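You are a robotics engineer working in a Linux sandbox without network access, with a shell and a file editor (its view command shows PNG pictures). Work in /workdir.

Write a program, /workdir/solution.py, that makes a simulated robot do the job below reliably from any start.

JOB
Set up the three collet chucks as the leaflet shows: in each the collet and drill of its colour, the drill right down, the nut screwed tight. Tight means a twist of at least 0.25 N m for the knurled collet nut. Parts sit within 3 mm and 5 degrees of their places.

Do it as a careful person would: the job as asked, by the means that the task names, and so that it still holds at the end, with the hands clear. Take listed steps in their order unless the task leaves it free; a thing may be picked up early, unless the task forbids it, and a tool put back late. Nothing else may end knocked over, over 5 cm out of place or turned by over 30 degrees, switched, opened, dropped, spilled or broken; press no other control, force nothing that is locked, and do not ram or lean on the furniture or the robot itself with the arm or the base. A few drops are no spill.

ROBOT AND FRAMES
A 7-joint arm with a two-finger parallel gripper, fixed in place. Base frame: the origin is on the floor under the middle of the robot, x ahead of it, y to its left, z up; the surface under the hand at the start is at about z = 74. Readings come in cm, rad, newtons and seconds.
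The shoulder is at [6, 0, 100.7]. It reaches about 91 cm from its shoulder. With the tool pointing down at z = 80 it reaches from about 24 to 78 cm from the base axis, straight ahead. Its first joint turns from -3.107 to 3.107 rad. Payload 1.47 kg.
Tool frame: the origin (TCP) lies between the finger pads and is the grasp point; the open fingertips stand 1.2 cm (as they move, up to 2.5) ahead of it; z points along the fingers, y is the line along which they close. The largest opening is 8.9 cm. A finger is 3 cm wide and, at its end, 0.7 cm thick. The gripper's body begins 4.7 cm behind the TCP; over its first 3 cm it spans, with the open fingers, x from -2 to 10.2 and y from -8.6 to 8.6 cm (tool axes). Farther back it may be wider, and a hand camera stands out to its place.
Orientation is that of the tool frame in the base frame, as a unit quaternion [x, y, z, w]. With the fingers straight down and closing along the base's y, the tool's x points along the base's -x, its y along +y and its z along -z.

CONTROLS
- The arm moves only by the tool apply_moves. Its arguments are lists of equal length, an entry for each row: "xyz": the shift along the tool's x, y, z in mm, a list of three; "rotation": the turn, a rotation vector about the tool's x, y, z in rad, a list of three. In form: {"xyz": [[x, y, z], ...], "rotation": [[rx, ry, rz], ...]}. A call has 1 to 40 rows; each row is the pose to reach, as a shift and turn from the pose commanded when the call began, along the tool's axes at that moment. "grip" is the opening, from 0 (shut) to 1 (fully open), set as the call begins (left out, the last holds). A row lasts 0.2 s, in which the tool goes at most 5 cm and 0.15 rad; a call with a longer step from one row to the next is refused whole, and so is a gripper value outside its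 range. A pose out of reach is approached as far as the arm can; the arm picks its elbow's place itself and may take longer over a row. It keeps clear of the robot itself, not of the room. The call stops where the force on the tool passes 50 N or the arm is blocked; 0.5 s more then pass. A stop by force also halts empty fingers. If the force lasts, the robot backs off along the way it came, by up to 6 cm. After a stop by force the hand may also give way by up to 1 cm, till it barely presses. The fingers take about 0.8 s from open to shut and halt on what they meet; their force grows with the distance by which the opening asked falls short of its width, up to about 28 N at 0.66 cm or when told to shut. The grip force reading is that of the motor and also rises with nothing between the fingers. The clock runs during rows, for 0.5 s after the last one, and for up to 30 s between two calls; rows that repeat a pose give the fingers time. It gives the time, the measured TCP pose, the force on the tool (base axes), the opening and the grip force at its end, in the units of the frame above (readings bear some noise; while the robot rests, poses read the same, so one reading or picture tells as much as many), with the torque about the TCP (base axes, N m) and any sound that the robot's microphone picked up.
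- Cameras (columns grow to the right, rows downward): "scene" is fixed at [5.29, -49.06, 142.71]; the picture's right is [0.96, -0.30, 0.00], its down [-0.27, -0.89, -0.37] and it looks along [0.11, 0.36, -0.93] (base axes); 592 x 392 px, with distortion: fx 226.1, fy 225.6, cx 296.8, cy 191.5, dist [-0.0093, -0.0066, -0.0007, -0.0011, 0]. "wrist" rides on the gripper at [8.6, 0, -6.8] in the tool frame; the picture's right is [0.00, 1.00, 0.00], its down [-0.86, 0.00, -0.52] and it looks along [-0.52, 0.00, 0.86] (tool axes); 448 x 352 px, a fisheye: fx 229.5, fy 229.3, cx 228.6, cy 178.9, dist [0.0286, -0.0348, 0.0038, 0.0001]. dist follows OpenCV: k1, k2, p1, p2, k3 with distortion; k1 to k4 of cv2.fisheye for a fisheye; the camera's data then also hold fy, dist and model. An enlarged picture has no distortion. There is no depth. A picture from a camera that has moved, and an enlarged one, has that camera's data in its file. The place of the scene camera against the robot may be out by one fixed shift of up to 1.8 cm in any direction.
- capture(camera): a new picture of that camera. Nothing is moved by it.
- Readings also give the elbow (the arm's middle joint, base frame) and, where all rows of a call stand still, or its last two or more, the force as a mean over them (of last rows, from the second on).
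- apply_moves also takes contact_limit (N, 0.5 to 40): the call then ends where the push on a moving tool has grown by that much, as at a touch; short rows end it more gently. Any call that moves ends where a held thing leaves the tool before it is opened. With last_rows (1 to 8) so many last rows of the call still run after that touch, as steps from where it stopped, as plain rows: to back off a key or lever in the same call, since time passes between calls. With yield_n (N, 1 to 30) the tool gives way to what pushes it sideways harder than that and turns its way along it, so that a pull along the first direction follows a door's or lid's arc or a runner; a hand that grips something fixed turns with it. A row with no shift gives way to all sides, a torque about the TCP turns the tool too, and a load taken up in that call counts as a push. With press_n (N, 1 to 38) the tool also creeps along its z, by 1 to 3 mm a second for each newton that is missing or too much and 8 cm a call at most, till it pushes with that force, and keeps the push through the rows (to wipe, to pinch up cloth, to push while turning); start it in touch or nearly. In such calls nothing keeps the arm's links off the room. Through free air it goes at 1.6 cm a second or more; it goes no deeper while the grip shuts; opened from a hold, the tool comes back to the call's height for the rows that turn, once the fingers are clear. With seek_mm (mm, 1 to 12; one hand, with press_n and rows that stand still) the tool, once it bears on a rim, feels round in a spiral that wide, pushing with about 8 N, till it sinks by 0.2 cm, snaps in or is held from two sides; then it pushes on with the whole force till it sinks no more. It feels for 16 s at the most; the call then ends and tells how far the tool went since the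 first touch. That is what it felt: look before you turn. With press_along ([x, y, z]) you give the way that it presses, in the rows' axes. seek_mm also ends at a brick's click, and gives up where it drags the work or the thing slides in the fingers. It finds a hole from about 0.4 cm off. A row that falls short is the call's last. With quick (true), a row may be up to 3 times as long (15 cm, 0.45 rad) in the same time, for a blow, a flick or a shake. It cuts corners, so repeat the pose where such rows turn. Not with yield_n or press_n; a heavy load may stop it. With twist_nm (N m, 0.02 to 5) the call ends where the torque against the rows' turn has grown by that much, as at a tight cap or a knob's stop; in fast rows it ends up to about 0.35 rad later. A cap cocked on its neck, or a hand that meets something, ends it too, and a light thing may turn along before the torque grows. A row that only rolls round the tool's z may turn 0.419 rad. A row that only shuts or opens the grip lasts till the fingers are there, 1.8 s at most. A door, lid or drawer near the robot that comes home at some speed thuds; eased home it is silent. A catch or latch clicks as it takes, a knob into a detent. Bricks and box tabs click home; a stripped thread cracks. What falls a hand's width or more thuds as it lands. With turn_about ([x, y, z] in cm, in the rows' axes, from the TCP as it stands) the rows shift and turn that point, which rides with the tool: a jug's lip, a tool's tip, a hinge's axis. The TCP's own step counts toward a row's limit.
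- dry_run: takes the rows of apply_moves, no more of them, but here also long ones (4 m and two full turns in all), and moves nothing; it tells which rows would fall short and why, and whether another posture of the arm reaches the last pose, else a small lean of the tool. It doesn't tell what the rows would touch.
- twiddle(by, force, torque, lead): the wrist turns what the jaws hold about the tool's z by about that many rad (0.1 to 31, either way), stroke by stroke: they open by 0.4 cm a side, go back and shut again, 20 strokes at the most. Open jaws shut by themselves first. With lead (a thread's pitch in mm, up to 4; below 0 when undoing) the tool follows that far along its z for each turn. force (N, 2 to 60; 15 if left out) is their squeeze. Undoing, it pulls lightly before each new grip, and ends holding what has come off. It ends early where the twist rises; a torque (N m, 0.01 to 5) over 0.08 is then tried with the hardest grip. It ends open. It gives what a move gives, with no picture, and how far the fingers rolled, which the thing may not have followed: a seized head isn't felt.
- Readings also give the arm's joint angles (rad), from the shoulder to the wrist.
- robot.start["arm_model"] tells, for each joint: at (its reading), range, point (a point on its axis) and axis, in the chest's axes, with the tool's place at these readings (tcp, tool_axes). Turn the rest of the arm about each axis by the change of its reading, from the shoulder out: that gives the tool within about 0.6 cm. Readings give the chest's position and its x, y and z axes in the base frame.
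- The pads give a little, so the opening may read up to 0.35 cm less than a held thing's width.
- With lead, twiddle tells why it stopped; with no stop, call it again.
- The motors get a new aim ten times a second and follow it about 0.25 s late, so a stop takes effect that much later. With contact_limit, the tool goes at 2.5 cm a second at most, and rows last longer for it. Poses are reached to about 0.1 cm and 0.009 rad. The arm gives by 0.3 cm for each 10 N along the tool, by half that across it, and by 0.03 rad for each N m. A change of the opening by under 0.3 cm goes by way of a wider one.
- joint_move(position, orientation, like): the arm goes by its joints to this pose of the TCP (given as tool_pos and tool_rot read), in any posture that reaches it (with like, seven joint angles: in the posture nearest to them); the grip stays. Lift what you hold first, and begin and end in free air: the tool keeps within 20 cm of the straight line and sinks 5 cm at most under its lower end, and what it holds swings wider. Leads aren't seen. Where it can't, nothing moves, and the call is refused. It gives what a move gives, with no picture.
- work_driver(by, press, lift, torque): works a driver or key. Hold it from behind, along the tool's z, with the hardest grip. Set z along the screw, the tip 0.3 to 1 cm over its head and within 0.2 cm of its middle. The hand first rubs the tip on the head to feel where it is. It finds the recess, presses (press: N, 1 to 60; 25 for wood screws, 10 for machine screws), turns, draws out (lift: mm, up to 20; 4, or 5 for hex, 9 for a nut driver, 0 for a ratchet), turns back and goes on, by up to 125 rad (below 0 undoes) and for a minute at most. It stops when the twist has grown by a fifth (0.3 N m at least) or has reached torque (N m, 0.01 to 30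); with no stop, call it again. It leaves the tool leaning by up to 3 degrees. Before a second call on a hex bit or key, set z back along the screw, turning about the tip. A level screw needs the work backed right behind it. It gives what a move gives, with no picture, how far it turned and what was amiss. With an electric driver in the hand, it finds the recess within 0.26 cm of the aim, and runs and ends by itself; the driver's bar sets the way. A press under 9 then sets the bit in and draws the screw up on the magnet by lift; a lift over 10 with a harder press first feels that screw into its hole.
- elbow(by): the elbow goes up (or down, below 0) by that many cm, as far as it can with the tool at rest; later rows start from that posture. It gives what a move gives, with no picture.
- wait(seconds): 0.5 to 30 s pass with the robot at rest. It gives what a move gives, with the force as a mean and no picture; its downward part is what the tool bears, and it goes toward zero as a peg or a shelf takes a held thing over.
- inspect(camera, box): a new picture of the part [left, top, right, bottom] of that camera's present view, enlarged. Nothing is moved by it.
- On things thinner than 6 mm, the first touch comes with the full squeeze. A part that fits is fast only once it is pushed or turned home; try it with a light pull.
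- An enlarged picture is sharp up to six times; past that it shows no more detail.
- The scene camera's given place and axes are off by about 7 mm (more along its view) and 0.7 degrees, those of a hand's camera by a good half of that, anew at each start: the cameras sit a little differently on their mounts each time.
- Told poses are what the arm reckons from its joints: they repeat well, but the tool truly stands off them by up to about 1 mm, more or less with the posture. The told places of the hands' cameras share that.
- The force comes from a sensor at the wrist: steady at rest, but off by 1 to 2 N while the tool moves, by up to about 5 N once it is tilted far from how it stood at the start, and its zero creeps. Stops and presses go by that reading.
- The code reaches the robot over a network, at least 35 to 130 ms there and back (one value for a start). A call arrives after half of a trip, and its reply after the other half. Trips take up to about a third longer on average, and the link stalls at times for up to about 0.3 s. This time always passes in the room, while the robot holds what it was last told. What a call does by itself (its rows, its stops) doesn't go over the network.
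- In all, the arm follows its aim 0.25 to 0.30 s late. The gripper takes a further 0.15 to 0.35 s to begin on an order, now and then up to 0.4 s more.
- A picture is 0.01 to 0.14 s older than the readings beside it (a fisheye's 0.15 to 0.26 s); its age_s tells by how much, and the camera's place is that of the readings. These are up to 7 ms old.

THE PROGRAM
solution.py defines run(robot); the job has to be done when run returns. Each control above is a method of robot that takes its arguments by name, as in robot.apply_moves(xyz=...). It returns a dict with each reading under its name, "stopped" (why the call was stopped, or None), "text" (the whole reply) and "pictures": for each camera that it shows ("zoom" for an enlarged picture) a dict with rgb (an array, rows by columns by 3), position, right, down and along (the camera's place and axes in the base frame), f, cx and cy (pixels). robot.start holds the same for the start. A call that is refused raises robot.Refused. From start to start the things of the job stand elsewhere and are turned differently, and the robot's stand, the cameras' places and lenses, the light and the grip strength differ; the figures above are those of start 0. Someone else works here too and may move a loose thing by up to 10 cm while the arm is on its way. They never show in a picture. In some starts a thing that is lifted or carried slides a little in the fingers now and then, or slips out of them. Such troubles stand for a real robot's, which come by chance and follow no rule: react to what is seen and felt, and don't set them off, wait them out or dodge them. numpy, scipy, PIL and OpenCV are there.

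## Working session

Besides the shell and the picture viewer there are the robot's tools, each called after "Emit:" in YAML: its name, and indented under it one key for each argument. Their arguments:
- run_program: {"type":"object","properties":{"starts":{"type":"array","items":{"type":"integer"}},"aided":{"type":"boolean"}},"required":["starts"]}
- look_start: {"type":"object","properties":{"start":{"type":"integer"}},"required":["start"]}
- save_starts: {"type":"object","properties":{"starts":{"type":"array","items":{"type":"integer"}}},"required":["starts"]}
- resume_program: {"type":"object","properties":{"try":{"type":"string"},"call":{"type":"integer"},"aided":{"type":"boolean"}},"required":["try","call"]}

Start 0 reads:
t: 0.0
tool_pos: [41.43, -3.66, 110.0]
tool_rot: [-0.001, 1.0, 0.0, 0.001]
contact_force: [0.0, 0.0, 0.0]
torque: [0.0, 0.0, 0.0]
width: 8.88
grasp_force: 0.1
joint angles: [-1.576, -0.916, 0.86, 1.998, 0.665, 1.791, 2.351]
elbow: [10.1, 21.09, 121.21]
chest position: [-0.01, 0.02, 100.72]
chest axes: [[1.0, 0.0, 0.0], [0.0, 1.0, 0.0], [0.0, 0.0, 1.0]]
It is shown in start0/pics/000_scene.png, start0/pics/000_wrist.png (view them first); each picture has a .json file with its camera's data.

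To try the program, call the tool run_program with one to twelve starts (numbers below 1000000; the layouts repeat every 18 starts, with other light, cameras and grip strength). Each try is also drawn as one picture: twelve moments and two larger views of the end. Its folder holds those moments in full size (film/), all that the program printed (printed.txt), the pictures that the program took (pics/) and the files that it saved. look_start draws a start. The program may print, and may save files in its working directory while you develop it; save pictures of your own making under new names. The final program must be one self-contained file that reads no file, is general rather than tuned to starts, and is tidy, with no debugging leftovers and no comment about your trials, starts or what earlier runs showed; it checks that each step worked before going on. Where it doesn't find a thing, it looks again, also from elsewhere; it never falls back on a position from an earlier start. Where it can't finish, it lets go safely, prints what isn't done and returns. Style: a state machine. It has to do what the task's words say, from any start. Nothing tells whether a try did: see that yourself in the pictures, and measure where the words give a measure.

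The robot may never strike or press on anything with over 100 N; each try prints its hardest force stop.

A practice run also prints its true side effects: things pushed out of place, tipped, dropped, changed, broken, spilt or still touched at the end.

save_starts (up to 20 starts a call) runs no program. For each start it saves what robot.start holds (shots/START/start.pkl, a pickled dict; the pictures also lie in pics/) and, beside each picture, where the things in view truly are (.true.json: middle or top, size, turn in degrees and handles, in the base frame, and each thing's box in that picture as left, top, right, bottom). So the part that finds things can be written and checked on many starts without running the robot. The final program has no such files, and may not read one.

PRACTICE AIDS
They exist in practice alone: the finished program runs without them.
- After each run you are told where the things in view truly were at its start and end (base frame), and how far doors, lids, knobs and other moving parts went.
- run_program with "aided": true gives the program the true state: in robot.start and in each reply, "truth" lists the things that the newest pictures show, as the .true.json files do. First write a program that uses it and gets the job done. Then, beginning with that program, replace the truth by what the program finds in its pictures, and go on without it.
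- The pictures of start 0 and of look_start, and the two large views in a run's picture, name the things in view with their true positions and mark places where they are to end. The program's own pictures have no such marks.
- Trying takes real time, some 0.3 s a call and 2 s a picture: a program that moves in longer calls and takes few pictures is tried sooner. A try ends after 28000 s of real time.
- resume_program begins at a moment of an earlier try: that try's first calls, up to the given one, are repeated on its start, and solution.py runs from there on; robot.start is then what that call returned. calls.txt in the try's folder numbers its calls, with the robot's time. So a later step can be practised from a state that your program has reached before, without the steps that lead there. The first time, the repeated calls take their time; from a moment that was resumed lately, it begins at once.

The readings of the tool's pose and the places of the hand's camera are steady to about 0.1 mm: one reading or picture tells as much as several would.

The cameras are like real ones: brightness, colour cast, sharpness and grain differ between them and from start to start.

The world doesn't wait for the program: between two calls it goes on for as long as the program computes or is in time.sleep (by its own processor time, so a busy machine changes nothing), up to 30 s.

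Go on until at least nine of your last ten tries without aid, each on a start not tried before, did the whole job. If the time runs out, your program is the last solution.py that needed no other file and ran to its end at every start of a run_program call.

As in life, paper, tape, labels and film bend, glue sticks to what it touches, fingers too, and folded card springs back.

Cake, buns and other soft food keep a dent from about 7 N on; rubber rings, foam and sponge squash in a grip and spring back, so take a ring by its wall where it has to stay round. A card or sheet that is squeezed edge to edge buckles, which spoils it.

```bash
cd /workdir; ls -laR . | head -50; cat start0/pics/*.json; nproc; free -g; python3 -c "import cv2, scipy, numpy; print(cv2.__version__, scipy.__version__, numpy.__version__)"; pip list 2>/dev/null
```

```text
.:
total 16
drwxr-xr-x  4 agent agent 4096 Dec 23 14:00 .
drwxr-xr-x 22 root  root  4096 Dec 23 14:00 ..
drwxr-xr-x  2 agent agent 4096 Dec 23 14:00 pics
drwxr-xr-x  3 agent agent 4096 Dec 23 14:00 start0

./pics:
total 8
drwxr-xr-x 2 agent agent 4096 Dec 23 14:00 .
drwxr-xr-x 4 agent agent 4096 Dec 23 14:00 ..

./start0:
total 12
drwxr-xr-x 3 agent agent 4096 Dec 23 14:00 .
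drwxr-xr-x 4 agent agent 4096 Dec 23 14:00 ..
drwxr-xr-x 2 agent agent 4096 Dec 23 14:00 pics

./start0/pics:
total 504
drwxr-xr-x 2 agent agent   4096 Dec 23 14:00 .
drwxr-xr-x 3 agent agent   4096 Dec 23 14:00 ..
-rw-r--r-- 1 agent agent    273 Jan  1  1970 000_scene.json
-rw-r--r-- 1 agent agent 306696 Jan  1  1970 000_scene.png
-rw-r--r-- 1 agent agent    266 Jan  1  1970 000_wrist.json
-rw-r--r-- 1 agent agent 190643 Jan  1  1970 000_wrist.png
{"position": [5.29, -49.06, 142.71], "right": [0.9553, -0.2955, 0.0], "down": [-0.274, -0.886, -0.374], "along": [0.1105, 0.3573, -0.9274], "f": 226.1, "cx": 296.8, "cy": 191.5, "fy": 225.6, "dist": [-0.0093, -0.0066, -0.0007, -0.0011, 0], "model": "radial", "age_s": 0.04}{"position": [32.74, -3.63, 116.91], "right": [-0.0001, 1.0, 0.0001], "down": [0.8558, 0.0, 0.5174], "along": [0.5174, 0.0002, -0.8558], "f": 229.5, "cx": 228.6, "cy": 178.9, "fy": 229.3, "dist": [0.0286, -0.0348, 0.0038, 0.0001], "model": "fisheye", "age_s": 0.237}2
               total        used        free      shared  buff/cache   available
Mem:               3           0           3           0           0           3
Swap:              0           0           0
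4.12.0 1.16.1 2.3.5
```

View /workdir/start0/pics/000_scene.png

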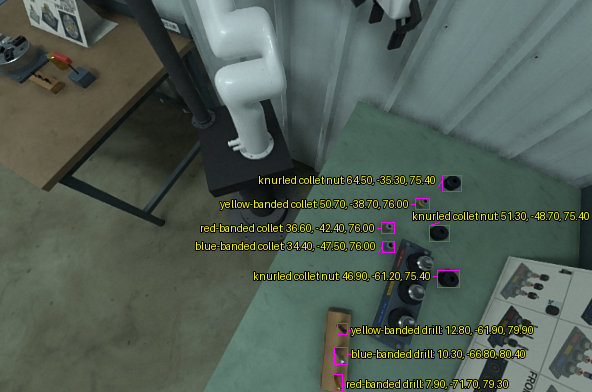

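View /workdir/start0/pics/000_wrist.png

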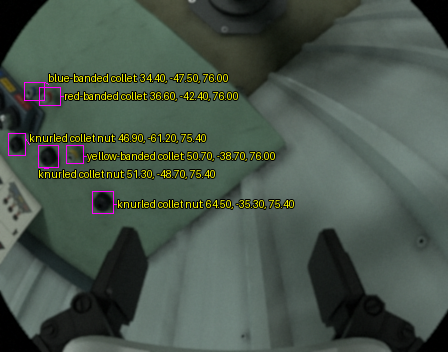

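Emit:
save_starts:
  starts: [0,1,2,3,4,5,6,7,8,9,10,11,12,13,14,15,16,17]

```text
shots/0: start.pkl, pics/000_scene.true.json, pics/000_wrist.true.json
shots/1: start.pkl, pics/000_scene.true.json, pics/000_wrist.true.json
shots/2: start.pkl, pics/000_scene.true.json, pics/000_wrist.true.json
shots/3: start.pkl, pics/000_scene.true.json, pics/000_wrist.true.json
shots/4: start.pkl, pics/000_scene.true.json, pics/000_wrist.true.json
shots/5: start.pkl, pics/000_scene.true.json, pics/000_wrist.true.json
shots/6: start.pkl, pics/000_scene.true.json, pics/000_wrist.true.json
shots/7: start.pkl, pics/000_scene.true.json, pics/000_wrist.true.json
shots/8: start.pkl, pics/000_scene.true.json, pics/000_wrist.true.json
shots/9: start.pkl, pics/000_scene.true.json, pics/000_wrist.true.json
shots/10: start.pkl, pics/000_scene.true.json, pics/000_wrist.true.json
shots/11: start.pkl, pics/000_scene.true.json, pics/000_wrist.true.json
shots/12: start.pkl, pics/000_scene.true.json, pics/000_wrist.true.json
shots/13: start.pkl, pics/000_scene.true.json, pics/000_wrist.true.json
shots/14: start.pkl, pics/000_scene.true.json, pics/000_wrist.true.json
shots/15: start.pkl, pics/000_scene.true.json, pics/000_wrist.true.json
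shots/16: start.pkl, pics/000_scene.true.json, pics/000_wrist.true.json
shots/17: start.pkl, pics/000_scene.true.json, pics/000_wrist.true.json
```

Emit:
look_start:
  start: 1

```text
t: 0.0
tool_pos: [44.0, -17.64, 106.86]
tool_rot: [0.001, 1.0, 0.0, 0.0]
contact_force: [0.0, 0.0, 0.0]
torque: [0.0, 0.0, 0.0]
width: 8.88
grasp_force: 0.0
joint angles: [-0.815, -0.218, 0.339, 1.967, 0.073, 1.382, 2.644]
elbow: [6.19, 2.3, 130.4]
chest position: [-0.01, 0.01, 100.69]
chest axes: [[1.0, -0.0004, 0.0], [0.0004, 1.0, 0.0], [0.0, 0.0, 1.0]]
pictures: runs/002_start1/pics/000_scene.png, runs/002_start1/pics/000_wrist.png
```

```bash
cd /workdir; cat shots/0/pics/000_scene.true.json; echo; python3 -c "
import pickle
d=pickle.load(open('shots/0/start.pkl','rb'))
for k,v in d.items():
    if k!='pictures': print(k,v)
for k,v in d['pictures'].items(): print(k,{a:(b if a!='rgb' else b.shape) for a,b in v.items()})
"; ls shots/0/pics
python3 -c "
import cv2,numpy as np
ims=[cv2.imread(f'shots/{i}/pics/000_scene.png') for i in range(18)]
print([i.shape for i in ims])
for k in range(2):
  cv2.imwrite(f'pics/all{k}.png',np.vstack([np.hstack([cv2.resize(x,(592,392)) for x in ims[9*k+3*r:9*k+3*r+3]]) for r in range(3)]))
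"
```

```text
{"time_s": 0.0, "things": [{"name": "red-banded collet", "centre": [36.6, -42.4, 76.0], "size": [2.6, 2.6, 4.1], "yaw": 51.0, "tilt": 0, "foot_top_z": [74.0, 78.1], "box": [381, 222, 394, 233]}, {"name": "red-banded drill", "centre": [7.9, -71.7, 79.3], "size": [0.8, 0.8, 9.4], "yaw": -116.0, "tilt": 0, "foot_top_z": [74.6, 84.0], "box": [333, 374, 342, 391]}, {"name": "yellow-banded collet", "centre": [50.7, -38.7, 76.0], "size": [2.6, 2.6, 4.1], "yaw": 19.0, "tilt": 0, "foot_top_z": [74.0, 78.1], "box": [415, 198, 429, 209]}, {"name": "yellow-banded drill", "centre": [12.8, -61.9, 79.9], "size": [1.0, 1.0, 10.6], "yaw": -116.0, "tilt": 0, "foot_top_z": [74.6, 85.2], "box": [337, 323, 347, 334]}, {"name": "blue-banded collet", "centre": [34.4, -47.5, 76.0], "size": [2.6, 2.6, 4.1], "yaw": -54.0, "tilt": 0, "foot_top_z": [74.0, 78.1], "box": [382, 241, 394, 252]}, {"name": "blue-banded drill", "centre": [10.3, -66.8, 80.4], "size": [1.2, 1.2, 11.6], "yaw": -116.0, "tilt": 0, "foot_top_z": [74.6, 86.2], "box": [334, 347, 347, 364]}, {"name": "knurled collet nut", "centre": [46.9, -61.2, 75.4], "size": [4.6, 4.6, 2.9], "yaw": 89.0, "tilt": 0, "foot_top_z": [74.0, 76.9], "box": [437, 270, 459, 287]}, {"name": "knurled collet nut", "centre": [51.3, -48.7, 75.4], "size": [4.6, 4.6, 2.9], "yaw": 22.0, "tilt": 0, "foot_top_z": [74.0, 76.9], "box": [429, 225, 449, 241]}, {"name": "knurled collet nut", "centre": [64.5, -35.3, 75.4], "size": [4.6, 4.6, 2.9], "yaw": -102.0, "tilt": 0, "foot_top_z": [74.0, 76.9], "box": [442, 175, 461, 191]}]}
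stopped None
text t: 0.0
tool_pos: [41.43, -3.66, 110.0]
tool_rot: [-0.001, 1.0, 0.0, 0.001]
contact_force: [0.0, 0.0, 0.0]
torque: [0.0, 0.0, 0.0]
width: 8.88
grasp_force: 0.1
joint angles: [-1.576, -0.916, 0.86, 1.998, 0.665, 1.791, 2.351]
elbow: [10.1, 21.09, 121.21]
chest position: [-0.01, 0.02, 100.72]
chest axes: [[1.0, 0.0, 0.0], [0.0, 1.0, 0.0], [0.0, 0.0, 1.0]]
t 0.0
tool_pos [41.43, -3.66, 110.0]
tool_rot [-0.001, 1.0, 0.0, 0.001]
contact_force [0.0, 0.0, 0.0]
torque [0.0, 0.0, 0.0]
width 8.88
grasp_force 0.1
joint angles [-1.576, -0.916, 0.86, 1.998, 0.665, 1.791, 2.351]
elbow [10.1, 21.09, 121.21]
chest position [-0.01, 0.02, 100.72]
chest axes [[1.0, 0.0, 0.0], [0.0, 1.0, 0.0], [0.0, 0.0, 1.0]]
arm_model {'at': [-1.57551, -0.91647, 0.86115, 1.9977, 0.66514, 1.79018, 2.35131], 'range': [[-3.05433, 3.05433], [-2.02458, 2.05949], [-3.05433, 3.05433], [-0.05236, 3.15905], [-3.05433, 3.05433], [-1.65806, 3.10669], [-3.05433, 3.05433]], 'point': [[6.0, 0.0, 0.0], [6.0, 0.0, 0.0], [6.11, 23.25, 17.83], [10.08, 21.15, 20.55], [36.07, 1.74, 33.99], [36.07, 1.74, 33.99], [41.44, -3.66, 24.3]], 'axis': [[0.0, 0.0, 1.0], [1.0, -0.0047, 0.0], [0.0037, 0.7935, 0.6086], [0.6538, 0.4586, -0.6019], [0.6873, -0.6927, 0.2187], [0.7098, 0.7044, 0.0004], [0.0011, -0.0005, -1.0]], 'slides': [False, False, False, False, False, False, False], 'tcp': [41.45, -3.67, 9.32], 'tool_axes': [[-1.0, -0.001, -0.0011], [-0.001, 1.0, -0.0005], [0.0011, -0.0005, -1.0]]}
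scene {'position': array([  5.29, -49.06, 142.71]), 'right': array([ 0.9553, -0.2955,  0.    ]), 'down': array([-0.274, -0.886, -0.374]), 'along': array([ 0.1105,  0.3573, -0.9274]), 'f': 226.1, 'cx': 296.8, 'cy': 191.5, 'fy': 225.6, 'dist': array([-0.0093, -0.0066, -0.0007, -0.0011,  0.    ]), 'model': 'radial', 'age_s': 0.04, 'rgb': (392, 592, 3)}
wrist {'position': array([ 32.74,  -3.63, 116.91]), 'right': array([-1.e-04,  1.e+00,  1.e-04]), 'down': array([0.8558, 0.    , 0.5174]), 'along': array([ 5.174e-01,  2.000e-04, -8.558e-01]), 'f': 229.5, 'cx': 228.6, 'cy': 178.9, 'fy': 229.3, 'dist': array([ 0.0286, -0.0348,  0.0038,  0.0001]), 'model': 'fisheye', 'age_s': 0.237, 'rgb': (352, 448, 3)}
000_scene.json
000_scene.png
000_scene.true.json
000_wrist.json
000_wrist.png
000_wrist.true.json
[(392, 592, 3), (392, 592, 3), (392, 592, 3), (392, 592, 3), (392, 592, 3), (392, 592, 3), (392, 592, 3), (392, 592, 3), (392, 592, 3), (392, 592, 3), (392, 592, 3), (392, 592, 3), (392, 592, 3), (392, 592, 3), (392, 592, 3), (392, 592, 3), (392, 592, 3), (392, 592, 3)]
```

View /workdir/pics/all0.png

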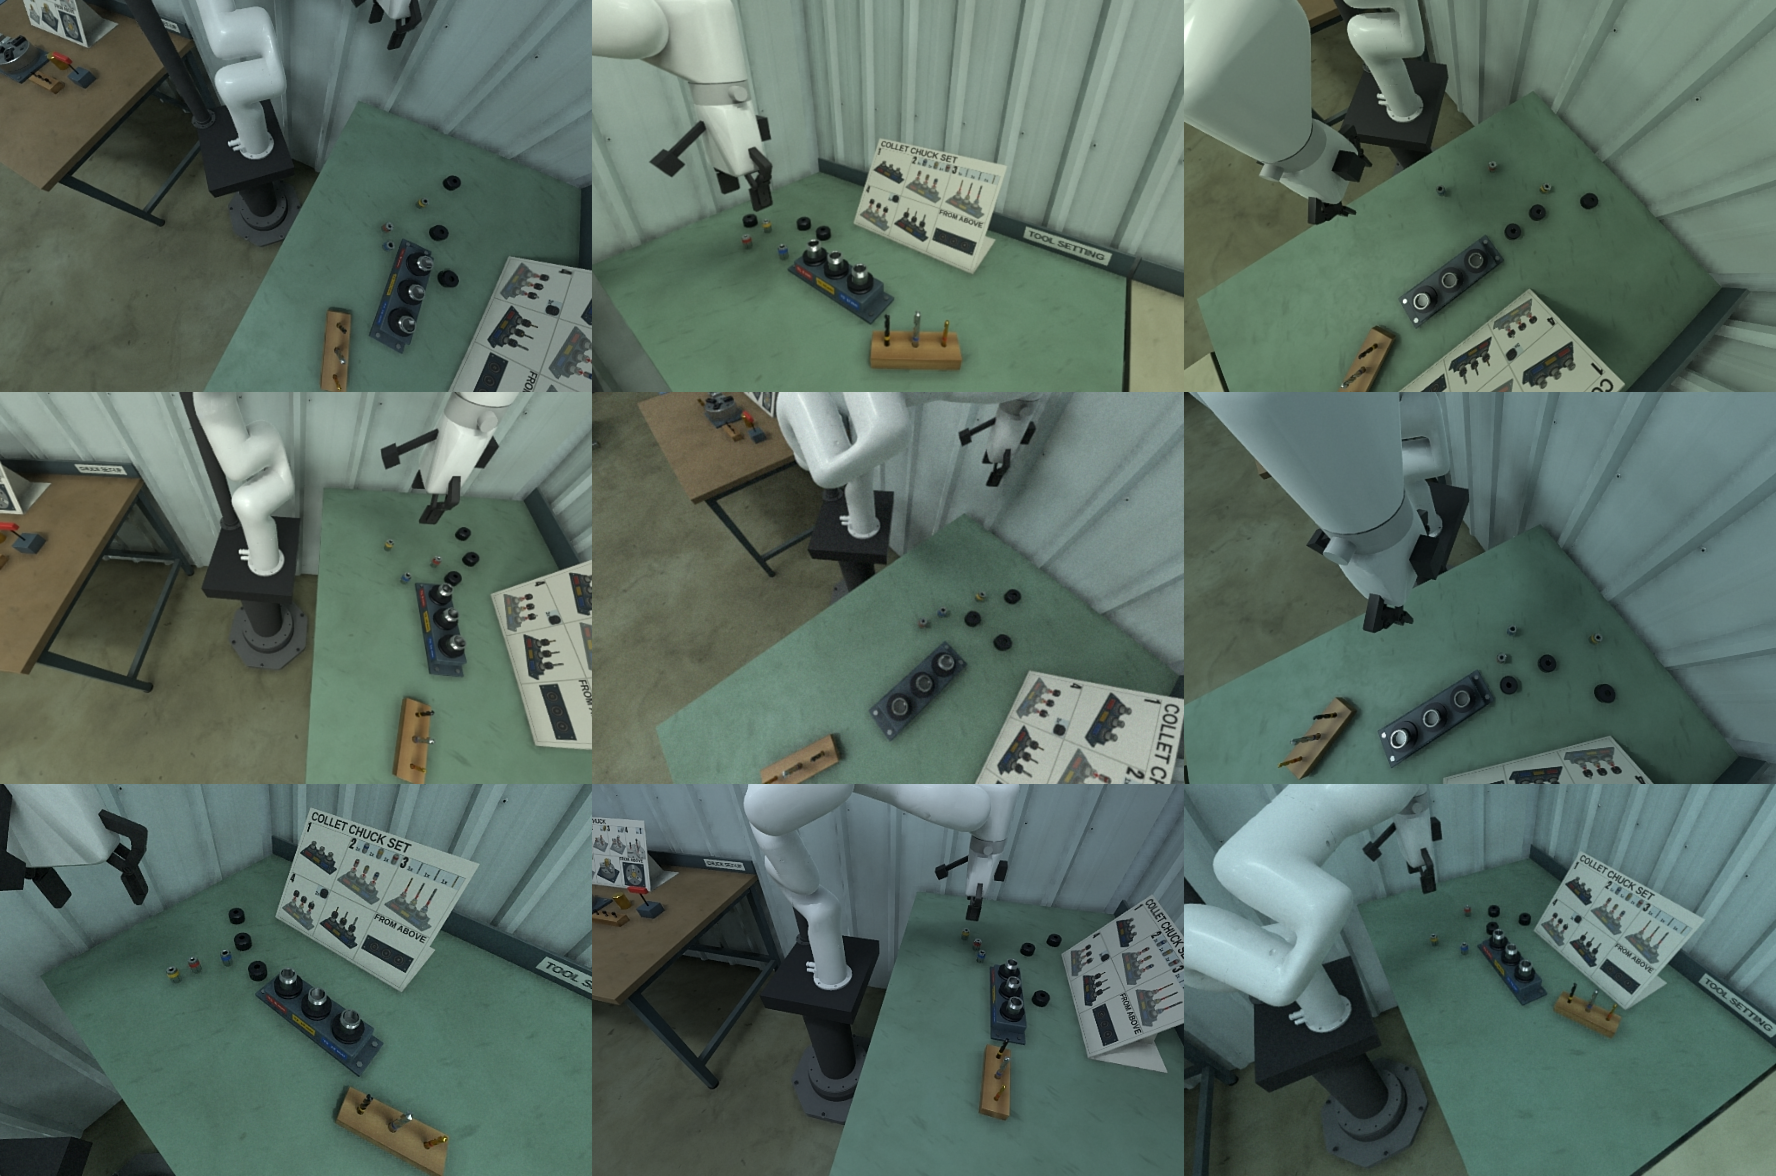

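View /workdir/pics/all1.png

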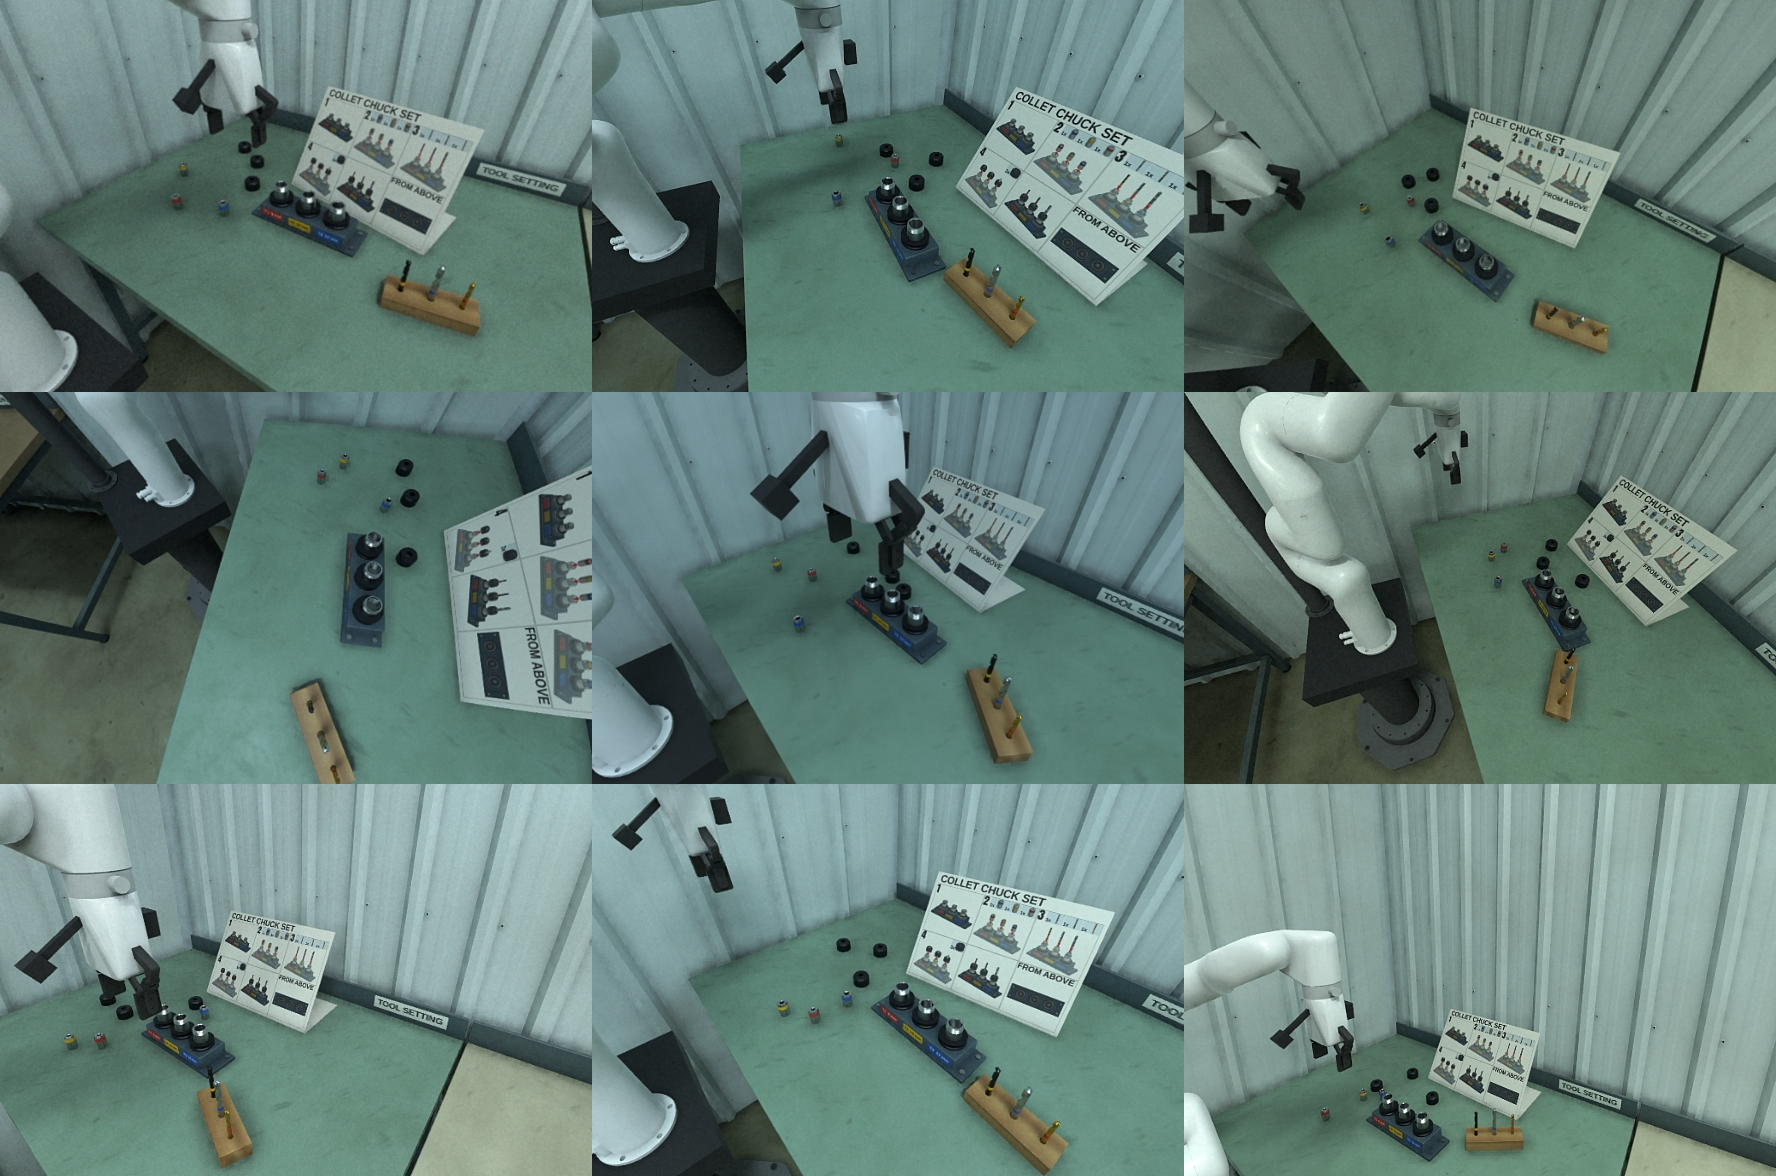

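```bash
cd /workdir; python3 -c "
import pickle,json,numpy as np
for i in range(18):
    d=pickle.load(open(f'shots/{i}/start.pkl','rb'))
    T={}
    for c in ('scene','wrist'):
        for t in json.load(open(f'shots/{i}/pics/000_{c}.true.json'))['things']:
            T[(t['name'],tuple(t['centre']))]=t
    s=d['pictures']['scene'];w=d['pictures']['wrist']
    print(i,d['tool_pos'],'chest',d['chest position'],'sh',d['arm_model']['point'][0],'cam',s['position'],s['f'],'w',w['f'],np.round(w['position']-d['tool_pos'],1),np.round(w['along'],2))
    print('   ',' '.join(k[0][0]+k[0].split()[-1][0]+'(%.0f,%.0f,%.1f)'%k[1] for k in sorted(T,key=lambda k:k[0].split()[-1])))
"
cat > solution.py <<'E'
def run(robot):
    for b in ([310,80,530,255],[330,85,430,160],[380,100,480,185],[425,115,525,200],[310,140,410,220],[350,160,450,235],[400,180,500,255],[275,190,400,300],[285,190,365,250],[175,195,275,250],[230,145,310,210],[365,275,485,392]):
        r=robot.inspect(camera='scene',box=b)
    print(r['text']); print({k:(v if k!='rgb' else v.shape) for k,v in r['pictures']['zoom'].items()})
    print(r.keys()); print([a for a in dir(robot) if not a.startswith('_')])
    print(r.get('truth'))
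E
```

```text
0 [41.43, -3.66, 110.0] chest [-0.01, 0.02, 100.72] sh [6.0, 0.0, 0.0] cam [  5.29 -49.06 142.71] 226.1 w 229.5 [-8.7  0.   6.9] [ 0.52  0.   -0.86]
    rc(37,-42,76.0) yc(51,-39,76.0) bc(34,-48,76.0) rd(8,-72,79.3) yd(13,-62,79.9) bd(10,-67,80.4) kn(47,-61,75.4) kn(51,-49,75.4) kn(64,-35,75.4)
1 [44.0, -17.64, 106.86] chest [-0.01, 0.01, 100.69] sh [6.0, 0.0, 0.0] cam [ 23.88 -63.6  127.96] 298.2 w 229.5 [-8.6  0.   6.9] [ 0.52 -0.   -0.86]
    rc(56,14,76.0) yc(64,16,76.0) bc(59,1,76.0) rd(60,-49,79.3) yd(53,-40,79.9) bd(56,-45,80.4) kn(73,-1,75.4) kn(73,9,75.4) kn(64,24,75.4) ds(56,-45,75.6)
2 [14.53, -38.62, 102.12] chest [0.01, 0.01, 100.7] sh [6.0, 0.0, 0.0] cam [ 39.87 -49.2  142.64] 236.4 w 229.5 [-8.7 -0.1  6.9] [ 0.52 -0.   -0.86]
    rc(39,-19,76.0) yc(56,-23,76.0) bc(25,-29,76.0) rd(15,-82,79.3) yd(18,-71,79.9) bd(16,-76,80.4) kn(48,-38,75.4) kn(55,-31,75.4) kn(70,-25,75.4)
3 [42.46, -9.76, 112.59] chest [-0.01, 0.0, 100.68] sh [6.0, 0.0, 0.0] cam [ 21.88 -48.67 142.88] 248.9 w 229.5 [-8.7  0.   6.9] [ 0.52 -0.   -0.86]
    rc(64,4,76.0) yc(49,9,76.0) bc(53,-4,76.0) rd(48,-55,79.3) yd(51,-44,79.9) bd(49,-49,80.4) kn(69,-2,75.4) kn(77,7,75.4) kn(77,18,75.4)
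4 [43.97, -4.14, 104.24] chest [-0.0, -0.01, 100.7] sh [6.0, 0.0, 0.0] cam [ 21.87 -63.75 142.83] 233.2 w 229.5 [-8.7 -0.   6.9] [ 0.52  0.   -0.86]
    rc(30,-39,76.0) yc(48,-28,76.0) bc(36,-35,76.0) rd(-2,-79,79.3) yd(7,-74,79.9) bd(2,-76,80.4) kn(45,-36,75.4) kn(54,-42,75.4) kn(59,-27,75.4)
5 [26.1, -37.58, 112.26] chest [-0.0, 0.01, 100.7] sh [6.0, 0.0, 0.0] cam [ 39.73 -48.9  142.77] 241.0 w 229.5 [-8.7 -0.   6.9] [ 0.52  0.   -0.86]
    rc(42,-39,76.0) yc(67,-27,76.0) bc(44,-31,76.0) rd(2,-73,79.3) yd(5,-63,79.9) bd(4,-68,80.4) kn(46,-45,75.4) kn(55,-37,75.4) kn(71,-41,75.4)
6 [36.79, -28.06, 107.49] chest [0.01, 0.01, 100.71] sh [6.0, 0.0, 0.0] cam [  6.66 -50.08 127.11] 272.0 w 229.5 [-8.7  0.   6.9] [ 0.52 -0.   -0.86]
    rc(53,-28,76.0) yc(50,-24,76.0) bc(55,-36,76.0) rd(11,-71,79.3) yd(17,-62,79.9) bd(14,-67,80.4) kn(50,-44,75.4) kn(61,-39,75.4) kn(72,-37,75.4)
7 [45.74, 7.08, 102.18] chest [-0.02, 0.0, 100.7] sh [6.0, 0.0, 0.0] cam [ 39.6  -63.22 143.26] 298.1 w 229.5 [-8.6  0.   6.9] [ 0.52 -0.   -0.86]
    rc(52,25,76.0) yc(48,30,76.0) bc(53,18,76.0) rd(57,-32,79.3) yd(58,-21,79.9) bd(57,-26,80.4) kn(71,4,75.4) kn(70,27,75.4) kn(80,34,75.4) ds(57,-26,75.6)
8 [39.16, -1.38, 108.91] chest [-0.01, 0.0, 100.72] sh [6.0, 0.0, 0.0] cam [ 22.81 -63.49 143.16] 300.0 w 229.5 [-8.6 -0.   6.8] [ 0.52 -0.   -0.86]
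    rc(61,23,76.0) yc(44,13,76.0) bc(51,5,76.0) rd(73,-40,79.3) yd(68,-30,79.9) bd(70,-35,80.4) kn(65,10,75.4) kn(78,9,75.4) kn(71,19,75.4)
9 [44.92, -13.44, 104.17] chest [-0.02, 0.0, 100.71] sh [6.0, 0.0, 0.0] cam [  6.83 -48.89 127.63] 322.8 w 229.5 [-8.7  0.   6.9] [ 0.52 -0.   -0.86]
    rc(48,14,76.0) yc(61,25,76.0) bc(53,1,76.0) rd(53,-56,79.3) yd(51,-46,79.9) bd(52,-51,80.4) ll(79,-28,87.3) kn(67,3,75.4) kn(78,10,75.4) kn(83,20,75.4)
10 [51.16, -6.74, 102.74] chest [-0.01, -0.01, 100.71] sh [6.0, 0.0, 0.0] cam [ 40.75 -63.11 127.47] 290.3 w 229.5 [-8.6  0.   6.9] [ 0.52 -0.   -0.86]
    rc(70,6,76.0) yc(58,26,76.0) bc(49,-4,76.0) rd(69,-49,79.3) yd(67,-38,79.9) bd(68,-43,80.4) kn(72,-6,75.4) kn(83,3,75.4) kn(71,14,75.4)
11 [37.53, -15.94, 107.01] chest [0.01, -0.0, 100.71] sh [6.0, 0.0, 0.0] cam [  6.59 -50.21 143.06] 255.5 w 229.5 [-8.6 -0.   6.9] [ 0.52 -0.   -0.86]
    rc(58,-34,76.0) yc(57,-19,76.0) bc(44,-28,76.0) rd(13,-78,79.3) yd(18,-68,79.9) bd(15,-73,80.4) kn(56,-40,75.4) kn(69,-41,75.4) kn(67,-32,75.4)
12 [38.47, -7.22, 109.51] chest [0.0, -0.02, 100.7] sh [6.0, 0.0, 0.0] cam [  5.59 -64.21 126.71] 226.1 w 229.5 [-8.7  0.   6.9] [ 0.51  0.   -0.86]
    rc(43,-24,76.0) yc(53,-24,76.0) bc(50,-43,76.0) rd(0,-80,79.3) yd(3,-69,79.9) bd(2,-74,80.4) kn(43,-58,75.4) kn(58,-45,75.4) kn(66,-36,75.4)
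13 [42.3, -23.91, 110.51] chest [-0.01, 0.0, 100.72] sh [6.0, 0.0, 0.0] cam [ 23.39 -48.47 127.52] 289.5 w 229.5 [-8.7 -0.1  6.9] [ 0.52  0.   -0.86]
    rc(55,21,76.0) yc(50,34,76.0) bc(42,5,76.0) rd(55,-45,79.3) yd(62,-36,79.9) bd(58,-41,80.4) kn(71,-3,75.4) kn(74,5,75.4) kn(75,27,75.4) ds(58,-41,75.6)
14 [41.11, 34.08, 102.99] chest [0.01, 0.01, 100.7] sh [6.0, 0.0, 0.0] cam [ 22.56 -48.36 143.17] 266.2 w 229.5 [-8.7 -0.   6.9] [ 0.52 -0.   -0.86]
    rc(57,22,76.0) yc(50,20,76.0) bc(48,6,76.0) rd(47,-36,79.3) yd(54,-27,79.9) bd(50,-32,80.4) kn(76,-2,75.4) kn(67,10,75.4) kn(75,18,75.4)
15 [40.91, -21.69, 106.5] chest [-0.0, -0.02, 100.7] sh [6.0, 0.0, 0.0] cam [ 23.9  -63.59 128.  ] 321.0 w 229.5 [-8.7 -0.   6.9] [ 0.52 -0.   -0.86]
    rc(47,19,76.0) yc(42,25,76.0) bc(73,8,76.0) rd(48,-31,79.3) yd(52,-21,79.9) bd(50,-26,80.4) kn(76,16,75.4) kn(59,29,75.4) kn(60,42,75.4) ds(50,-26,75.6)
16 [35.22, 12.35, 109.47] chest [-0.0, 0.0, 100.71] sh [6.0, 0.0, 0.0] cam [ 23.38 -48.53 127.47] 293.5 w 229.5 [-8.6  0.   6.9] [ 0.51  0.   -0.86]
    rc(44,2,76.0) yc(39,9,76.0) bc(53,1,76.0) rd(56,-50,79.3) yd(57,-39,79.9) bd(57,-44,80.4) kn(61,5,75.4) kn(75,13,75.4) kn(68,23,75.4)
17 [38.93, -2.49, 111.49] chest [-0.0, -0.01, 100.72] sh [6.0, 0.0, 0.0] cam [  7.1  -63.58 144.5 ] 301.5 w 229.5 [-8.6 -0.   6.9] [ 0.52  0.   -0.86]
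    rc(49,27,76.0) yc(63,26,76.0) bc(67,20,76.0) rd(76,-29,79.3) yd(70,-20,79.9) bd(73,-25,80.4) kn(77,4,75.4) kn(84,22,75.4) kn(70,28,75.4)
```

Emit:
run_program:
  starts: [16]
  aided: true

```text
start 16: the program ran to its end; ended at 1 s after 12 calls; force stops 0; side effects: none; picture: runs/003_start16/film.png
truly, at the start (base frame, cm): red-banded collet middle [43.7, 1.5, 76.0], turned -138.0 degrees; red-banded drill middle [56.3, -49.8, 79.3], turned -93.0 degrees; yellow-banded collet middle [39.2, 8.6, 76.0], turned -4.0 degrees; yellow-banded drill middle [56.9, -38.8, 79.9], turned -93.0 degrees; blue-banded collet middle [53.0, 0.7, 76.0], turned -164.0 degrees; blue-banded drill middle [56.6, -44.3, 80.4], turned -93.0 degrees; knurled collet nut middle [61.3, 5.4, 75.4], turned -72.0 degrees; knurled collet nut middle [74.8, 12.7, 75.4], turned 15.0 degrees; knurled collet nut middle [67.8, 23.3, 75.4], turned 117.0 degrees
truly, at the end (base frame, cm): red-banded collet middle [43.7, 1.5, 76.0], turned -138.0 degrees; red-banded drill middle [56.3, -49.8, 79.3], turned -93.0 degrees; yellow-banded collet middle [39.2, 8.6, 76.0], turned -4.0 degrees; yellow-banded drill middle [56.9, -38.8, 79.9], turned -93.0 degrees; blue-banded collet middle [53.0, 0.7, 76.0], turned -164.0 degrees; blue-banded drill middle [56.6, -44.3, 80.4], turned -93.0 degrees; knurled collet nut middle [61.3, 5.4, 75.4], turned -72.0 degrees; knurled collet nut middle [74.8, 12.7, 75.4], turned 15.0 degrees; knurled collet nut middle [67.8, 23.3, 75.4], turned 117.0 degrees
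3.26 times; it has an f, cx and cy of its own
{'position': array([ 23.38, -48.53, 127.47]), 'right': array([ 0.7299, -0.6836,  0.    ]), 'down': array([-0.4343, -0.4637, -0.7722]), 'along': array([ 0.5279,  0.5637, -0.6353]), 'f': 955.5, 'cx': -127.4, 'cy': -273.4, 'age_s': 0.046, 'rgb': (393, 592, 3)}
dict_keys(['stopped', 'text', '3.26 times; it has an f, cx and cy of its own', 'truth', 'pictures'])
['Refused', 'start']
[{'name': 'red-banded collet', 'centre': [43.7, 1.5, 76.0], 'size': [2.6, 2.6, 4.1], 'yaw': -138.0, 'tilt': 0, 'foot_top_z': [74.0, 78.1]}, {'name': 'red-banded drill', 'centre': [56.3, -49.8, 79.3], 'size': [0.8, 0.8, 9.4], 'yaw': -93.0, 'tilt': 0, 'foot_top_z': [74.6, 84.0]}, {'name': 'yellow-banded collet', 'centre': [39.2, 8.6, 76.0], 'size': [2.6, 2.6, 4.1], 'yaw': -4.0, 'tilt': 0, 'foot_top_z': [74.0, 78.1]}, {'name': 'yellow-banded drill', 'centre': [56.9, -38.8, 79.9], 'size': [1.0, 1.0, 10.6], 'yaw': -93.0, 'tilt': 0, 'foot_top_z': [74.6, 85.2]}, {'name': 'blue-banded collet', 'centre': [53.0, 0.7, 76.0], 'size': [2.6, 2.6, 4.1], 'yaw': -164.0, 'tilt': 0, 'foot_top_z': [74.0, 78.1]}, {'name': 'blue-banded drill', 'centre': [56.6, -44.3, 80.4], 'size': [1.2, 1.2, 11.6], 'yaw': -93.0, 'tilt': 0, 'foot_top_z': [74.6, 86.2]}, {'name': 'knurled collet nut', 'centre': [61.3, 5.4, 75.4], 'size': [4.6, 4.6, 2.9], 'yaw': -72.0, 'tilt': 0, 'foot_top_z': [74.0, 76.9]}, {'name': 'knurled collet nut', 'centre': [74.8, 12.7, 75.4], 'size': [4.6, 4.6, 2.9], 'yaw': 15.0, 'tilt': 0, 'foot_top_z': [74.0, 76.9]}, {'name': 'knurled collet nut', 'centre': [67.8, 23.3, 75.4], 'size': [4.6, 4.6, 2.9], 'yaw': 117.0, 'tilt': 0, 'foot_top_z': [74.0, 76.9]}]
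```

```bash
cd /workdir; ls -R runs/003_start16; cat runs/003_start16/printed.txt | head -5; grep -h -o '{"name": "drill stand[^}]*}' shots/*/pics/*.true.json; grep -h -o '{"name": "[a-z ]*leaflet[^}]*}' shots/*/pics/*.true.json; cat shots/*/pics/*.true.json | grep -o '"name": "[^"]*"' | sort | uniq -c
cat > mont.py <<'E'
import sys,cv2,numpy as np
def mont(files,out,cols=3,w=592,h=None,label=True):
    ims=[cv2.imread(f) if isinstance(f,str) else f for f in files]
    ims=[cv2.resize(i,(w,int(i.shape[0]*w/i.shape[1])),interpolation=cv2.INTER_CUBIC) for i in ims]
    h=h or max(i.shape[0] for i in ims)
    rows=(len(ims)+cols-1)//cols
    o=np.zeros((rows*h,cols*w,3),np.uint8)
    for k,i in enumerate(ims):
        i=i[:h].copy()
        if label and isinstance(files[k],str): cv2.putText(i,files[k].split('/')[-1][:-4],(3,14),0,0.5,(0,255,255),1)
        o[k//cols*h:k//cols*h+i.shape[0],k%cols*w:k%cols*w+w]=i
    cv2.imwrite(out,o)
if __name__=='__main__':
    mont(sys.argv[4:],sys.argv[1],int(sys.argv[2]),int(sys.argv[3]))
E
python3 mont.py pics/m.png 3 592 runs/003_start16/pics/*zoom*.png
```

```text
runs/003_start16:
calls.txt
film
film.png
pics
printed.txt
solution.py

runs/003_start16/film:
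00_0s.png
01_0s.png
02_0s.png
03_0s.png
04_0s.png
05_0s.png
06_1s.png
07_1s.png
08_1s.png
09_1s.png
10_1s.png
11_1s.png

runs/003_start16/pics:
000_scene.json
000_scene.png
000_wrist.json
000_wrist.png
001_zoom.json
001_zoom.png
002_zoom.json
002_zoom.png
003_zoom.json
003_zoom.png
004_zoom.json
004_zoom.png
005_zoom.json
005_zoom.png
006_zoom.json
006_zoom.png
007_zoom.json
007_zoom.png
008_zoom.json
008_zoom.png
009_zoom.json
009_zoom.png
010_zoom.json
010_zoom.png
011_zoom.json
011_zoom.png
012_zoom.json
012_zoom.png
3.26 times; it has an f, cx and cy of its own
{'position': array([ 23.38, -48.53, 127.47]), 'right': array([ 0.7299, -0.6836,  0.    ]), 'down': array([-0.4343, -0.4637, -0.7722]), 'along': array([ 0.5279,  0.5637, -0.6353]), 'f': 955.5, 'cx': -127.4, 'cy': -273.4, 'age_s': 0.046, 'rgb': (393, 592, 3)}
dict_keys(['stopped', 'text', '3.26 times; it has an f, cx and cy of its own', 'truth', 'pictures'])
['Refused', 'start']
[{'name': 'red-banded collet', 'centre': [43.7, 1.5, 76.0], 'size': [2.6, 2.6, 4.1], 'yaw': -138.0, 'tilt': 0, 'foot_top_z': [74.0, 78.1]}, {'name': 'red-banded drill', 'centre': [56.3, -49.8, 79.3], 'size': [0.8, 0.8, 9.4], 'yaw': -93.0, 'tilt': 0, 'foot_top_z': [74.6, 84.0]}, {'name': 'yellow-banded collet', 'centre': [39.2, 8.6, 76.0], 'size': [2.6, 2.6, 4.1], 'yaw': -4.0, 'tilt': 0, 'foot_top_z': [74.0, 78.1]}, {'name': 'yellow-banded drill', 'centre': [56.9, -38.8, 79.9], 'size': [1.0, 1.0, 10.6], 'yaw': -93.0, 'tilt': 0, 'foot_top_z': [74.6, 85.2]}, {'name': 'blue-banded collet', 'centre': [53.0, 0.7, 76.0], 'size': [2.6, 2.6, 4.1], 'yaw': -164.0, 'tilt': 0, 'foot_top_z': [74.0, 78.1]}, {'name': 'blue-banded drill', 'centre': [56.6, -44.3, 80.4], 'size': [1.2, 1.2, 11.6], 'yaw': -93.0, 'tilt': 0, 'foot_top_z': [74.6, 86.2]}, {'name':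 'knurled collet nut', 'centre': [61.3, 5.4, 75.4], 'size': [4.6, 4.6, 2.9], 'yaw': -72.0, 'tilt': 0, 'foot_top_z': [74.0, 76.9]}, {'name': 'knurled collet nut', 'centre': [74.8, 12.7, 75.4], 'size': [4.6, 4.6, 2.9], 'yaw': 15.0, 'tilt': 0, 'foot_top_z': [74.0, 76.9]}, {'name': 'knurled collet nut', 'centre': [67.8, 23.3, 75.4], 'size': [4.6, 4.6, 2.9], 'yaw': 117.0, 'tilt': 0, 'foot_top_z': [74.0, 76.9]}]
{"name": "drill stand", "centre": [56.3, -44.9, 75.6], "size": [17.0, 6.0, 3.2], "yaw": -55.0, "tilt": 0, "foot_top_z": [74.0, 77.2], "box": [278, 331, 370, 371]}
{"name": "drill stand", "centre": [56.3, -44.9, 75.6], "size": [17.0, 6.0, 3.2], "yaw": -55.0, "tilt": 0, "foot_top_z": [74.0, 77.2], "box": [66, 132, 132, 203]}
{"name": "drill stand", "centre": [58.2, -40.7, 75.6], "size": [17.0, 6.0, 3.2], "yaw": -127.0, "tilt": 0, "foot_top_z": [74.0, 77.2], "box": [373, 275, 442, 372]}
{"name": "drill stand", "centre": [58.2, -40.7, 75.6], "size": [17.0, 6.0, 3.2], "yaw": -127.0, "tilt": 0, "foot_top_z": [74.0, 77.2], "box": [113, 142, 193, 208]}
{"name": "drill stand", "centre": [49.9, -26.3, 75.6], "size": [17.0, 6.0, 3.2], "yaw": -115.0, "tilt": 0, "foot_top_z": [74.0, 77.2], "box": [196, 299, 252, 385]}
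{"name": "drill stand", "centre": [49.9, -26.3, 75.6], "size": [17.0, 6.0, 3.2], "yaw": -115.0, "tilt": 0, "foot_top_z": [74.0, 77.2], "box": [152, 122, 253, 190]}
{"name": "drill stand", "centre": [57.1, -26.1, 75.6], "size": [17.0, 6.0, 3.2], "yaw": -94.0, "tilt": 0, "foot_top_z": [74.0, 77.2], "box": [386, 260, 419, 337]}
{"name": "drill stand", "centre": [57.1, -26.1, 75.6], "size": [17.0, 6.0, 3.2], "yaw": -94.0, "tilt": 0, "foot_top_z": [74.0, 77.2], "box": [29, 159, 104, 201]}
{"name": "leaflet", "centre": [79.1, -28.2, 87.3], "size": [42.0, 19.3, 26.5], "yaw": -102.0, "tilt": 0, "foot_top_z": [74.0, 100.5], "box": [291, 86, 484, 256]}
{"name": "leaflet", "centre": [79.1, -28.2, 87.3], "size": [42.0, 19.3, 26.5], "yaw": -102.0, "tilt": 0, "foot_top_z": [74.0, 100.5], "box": [42, 203, 262, 337]}
     36 "name": "blue-banded collet"
     36 "name": "blue-banded drill"
      8 "name": "drill stand"
    108 "name": "knurled collet nut"
      2 "name": "leaflet"
     36 "name": "red-banded collet"
     36 "name": "red-banded drill"
     36 "name": "yellow-banded collet"
     36 "name": "yellow-banded drill"
```

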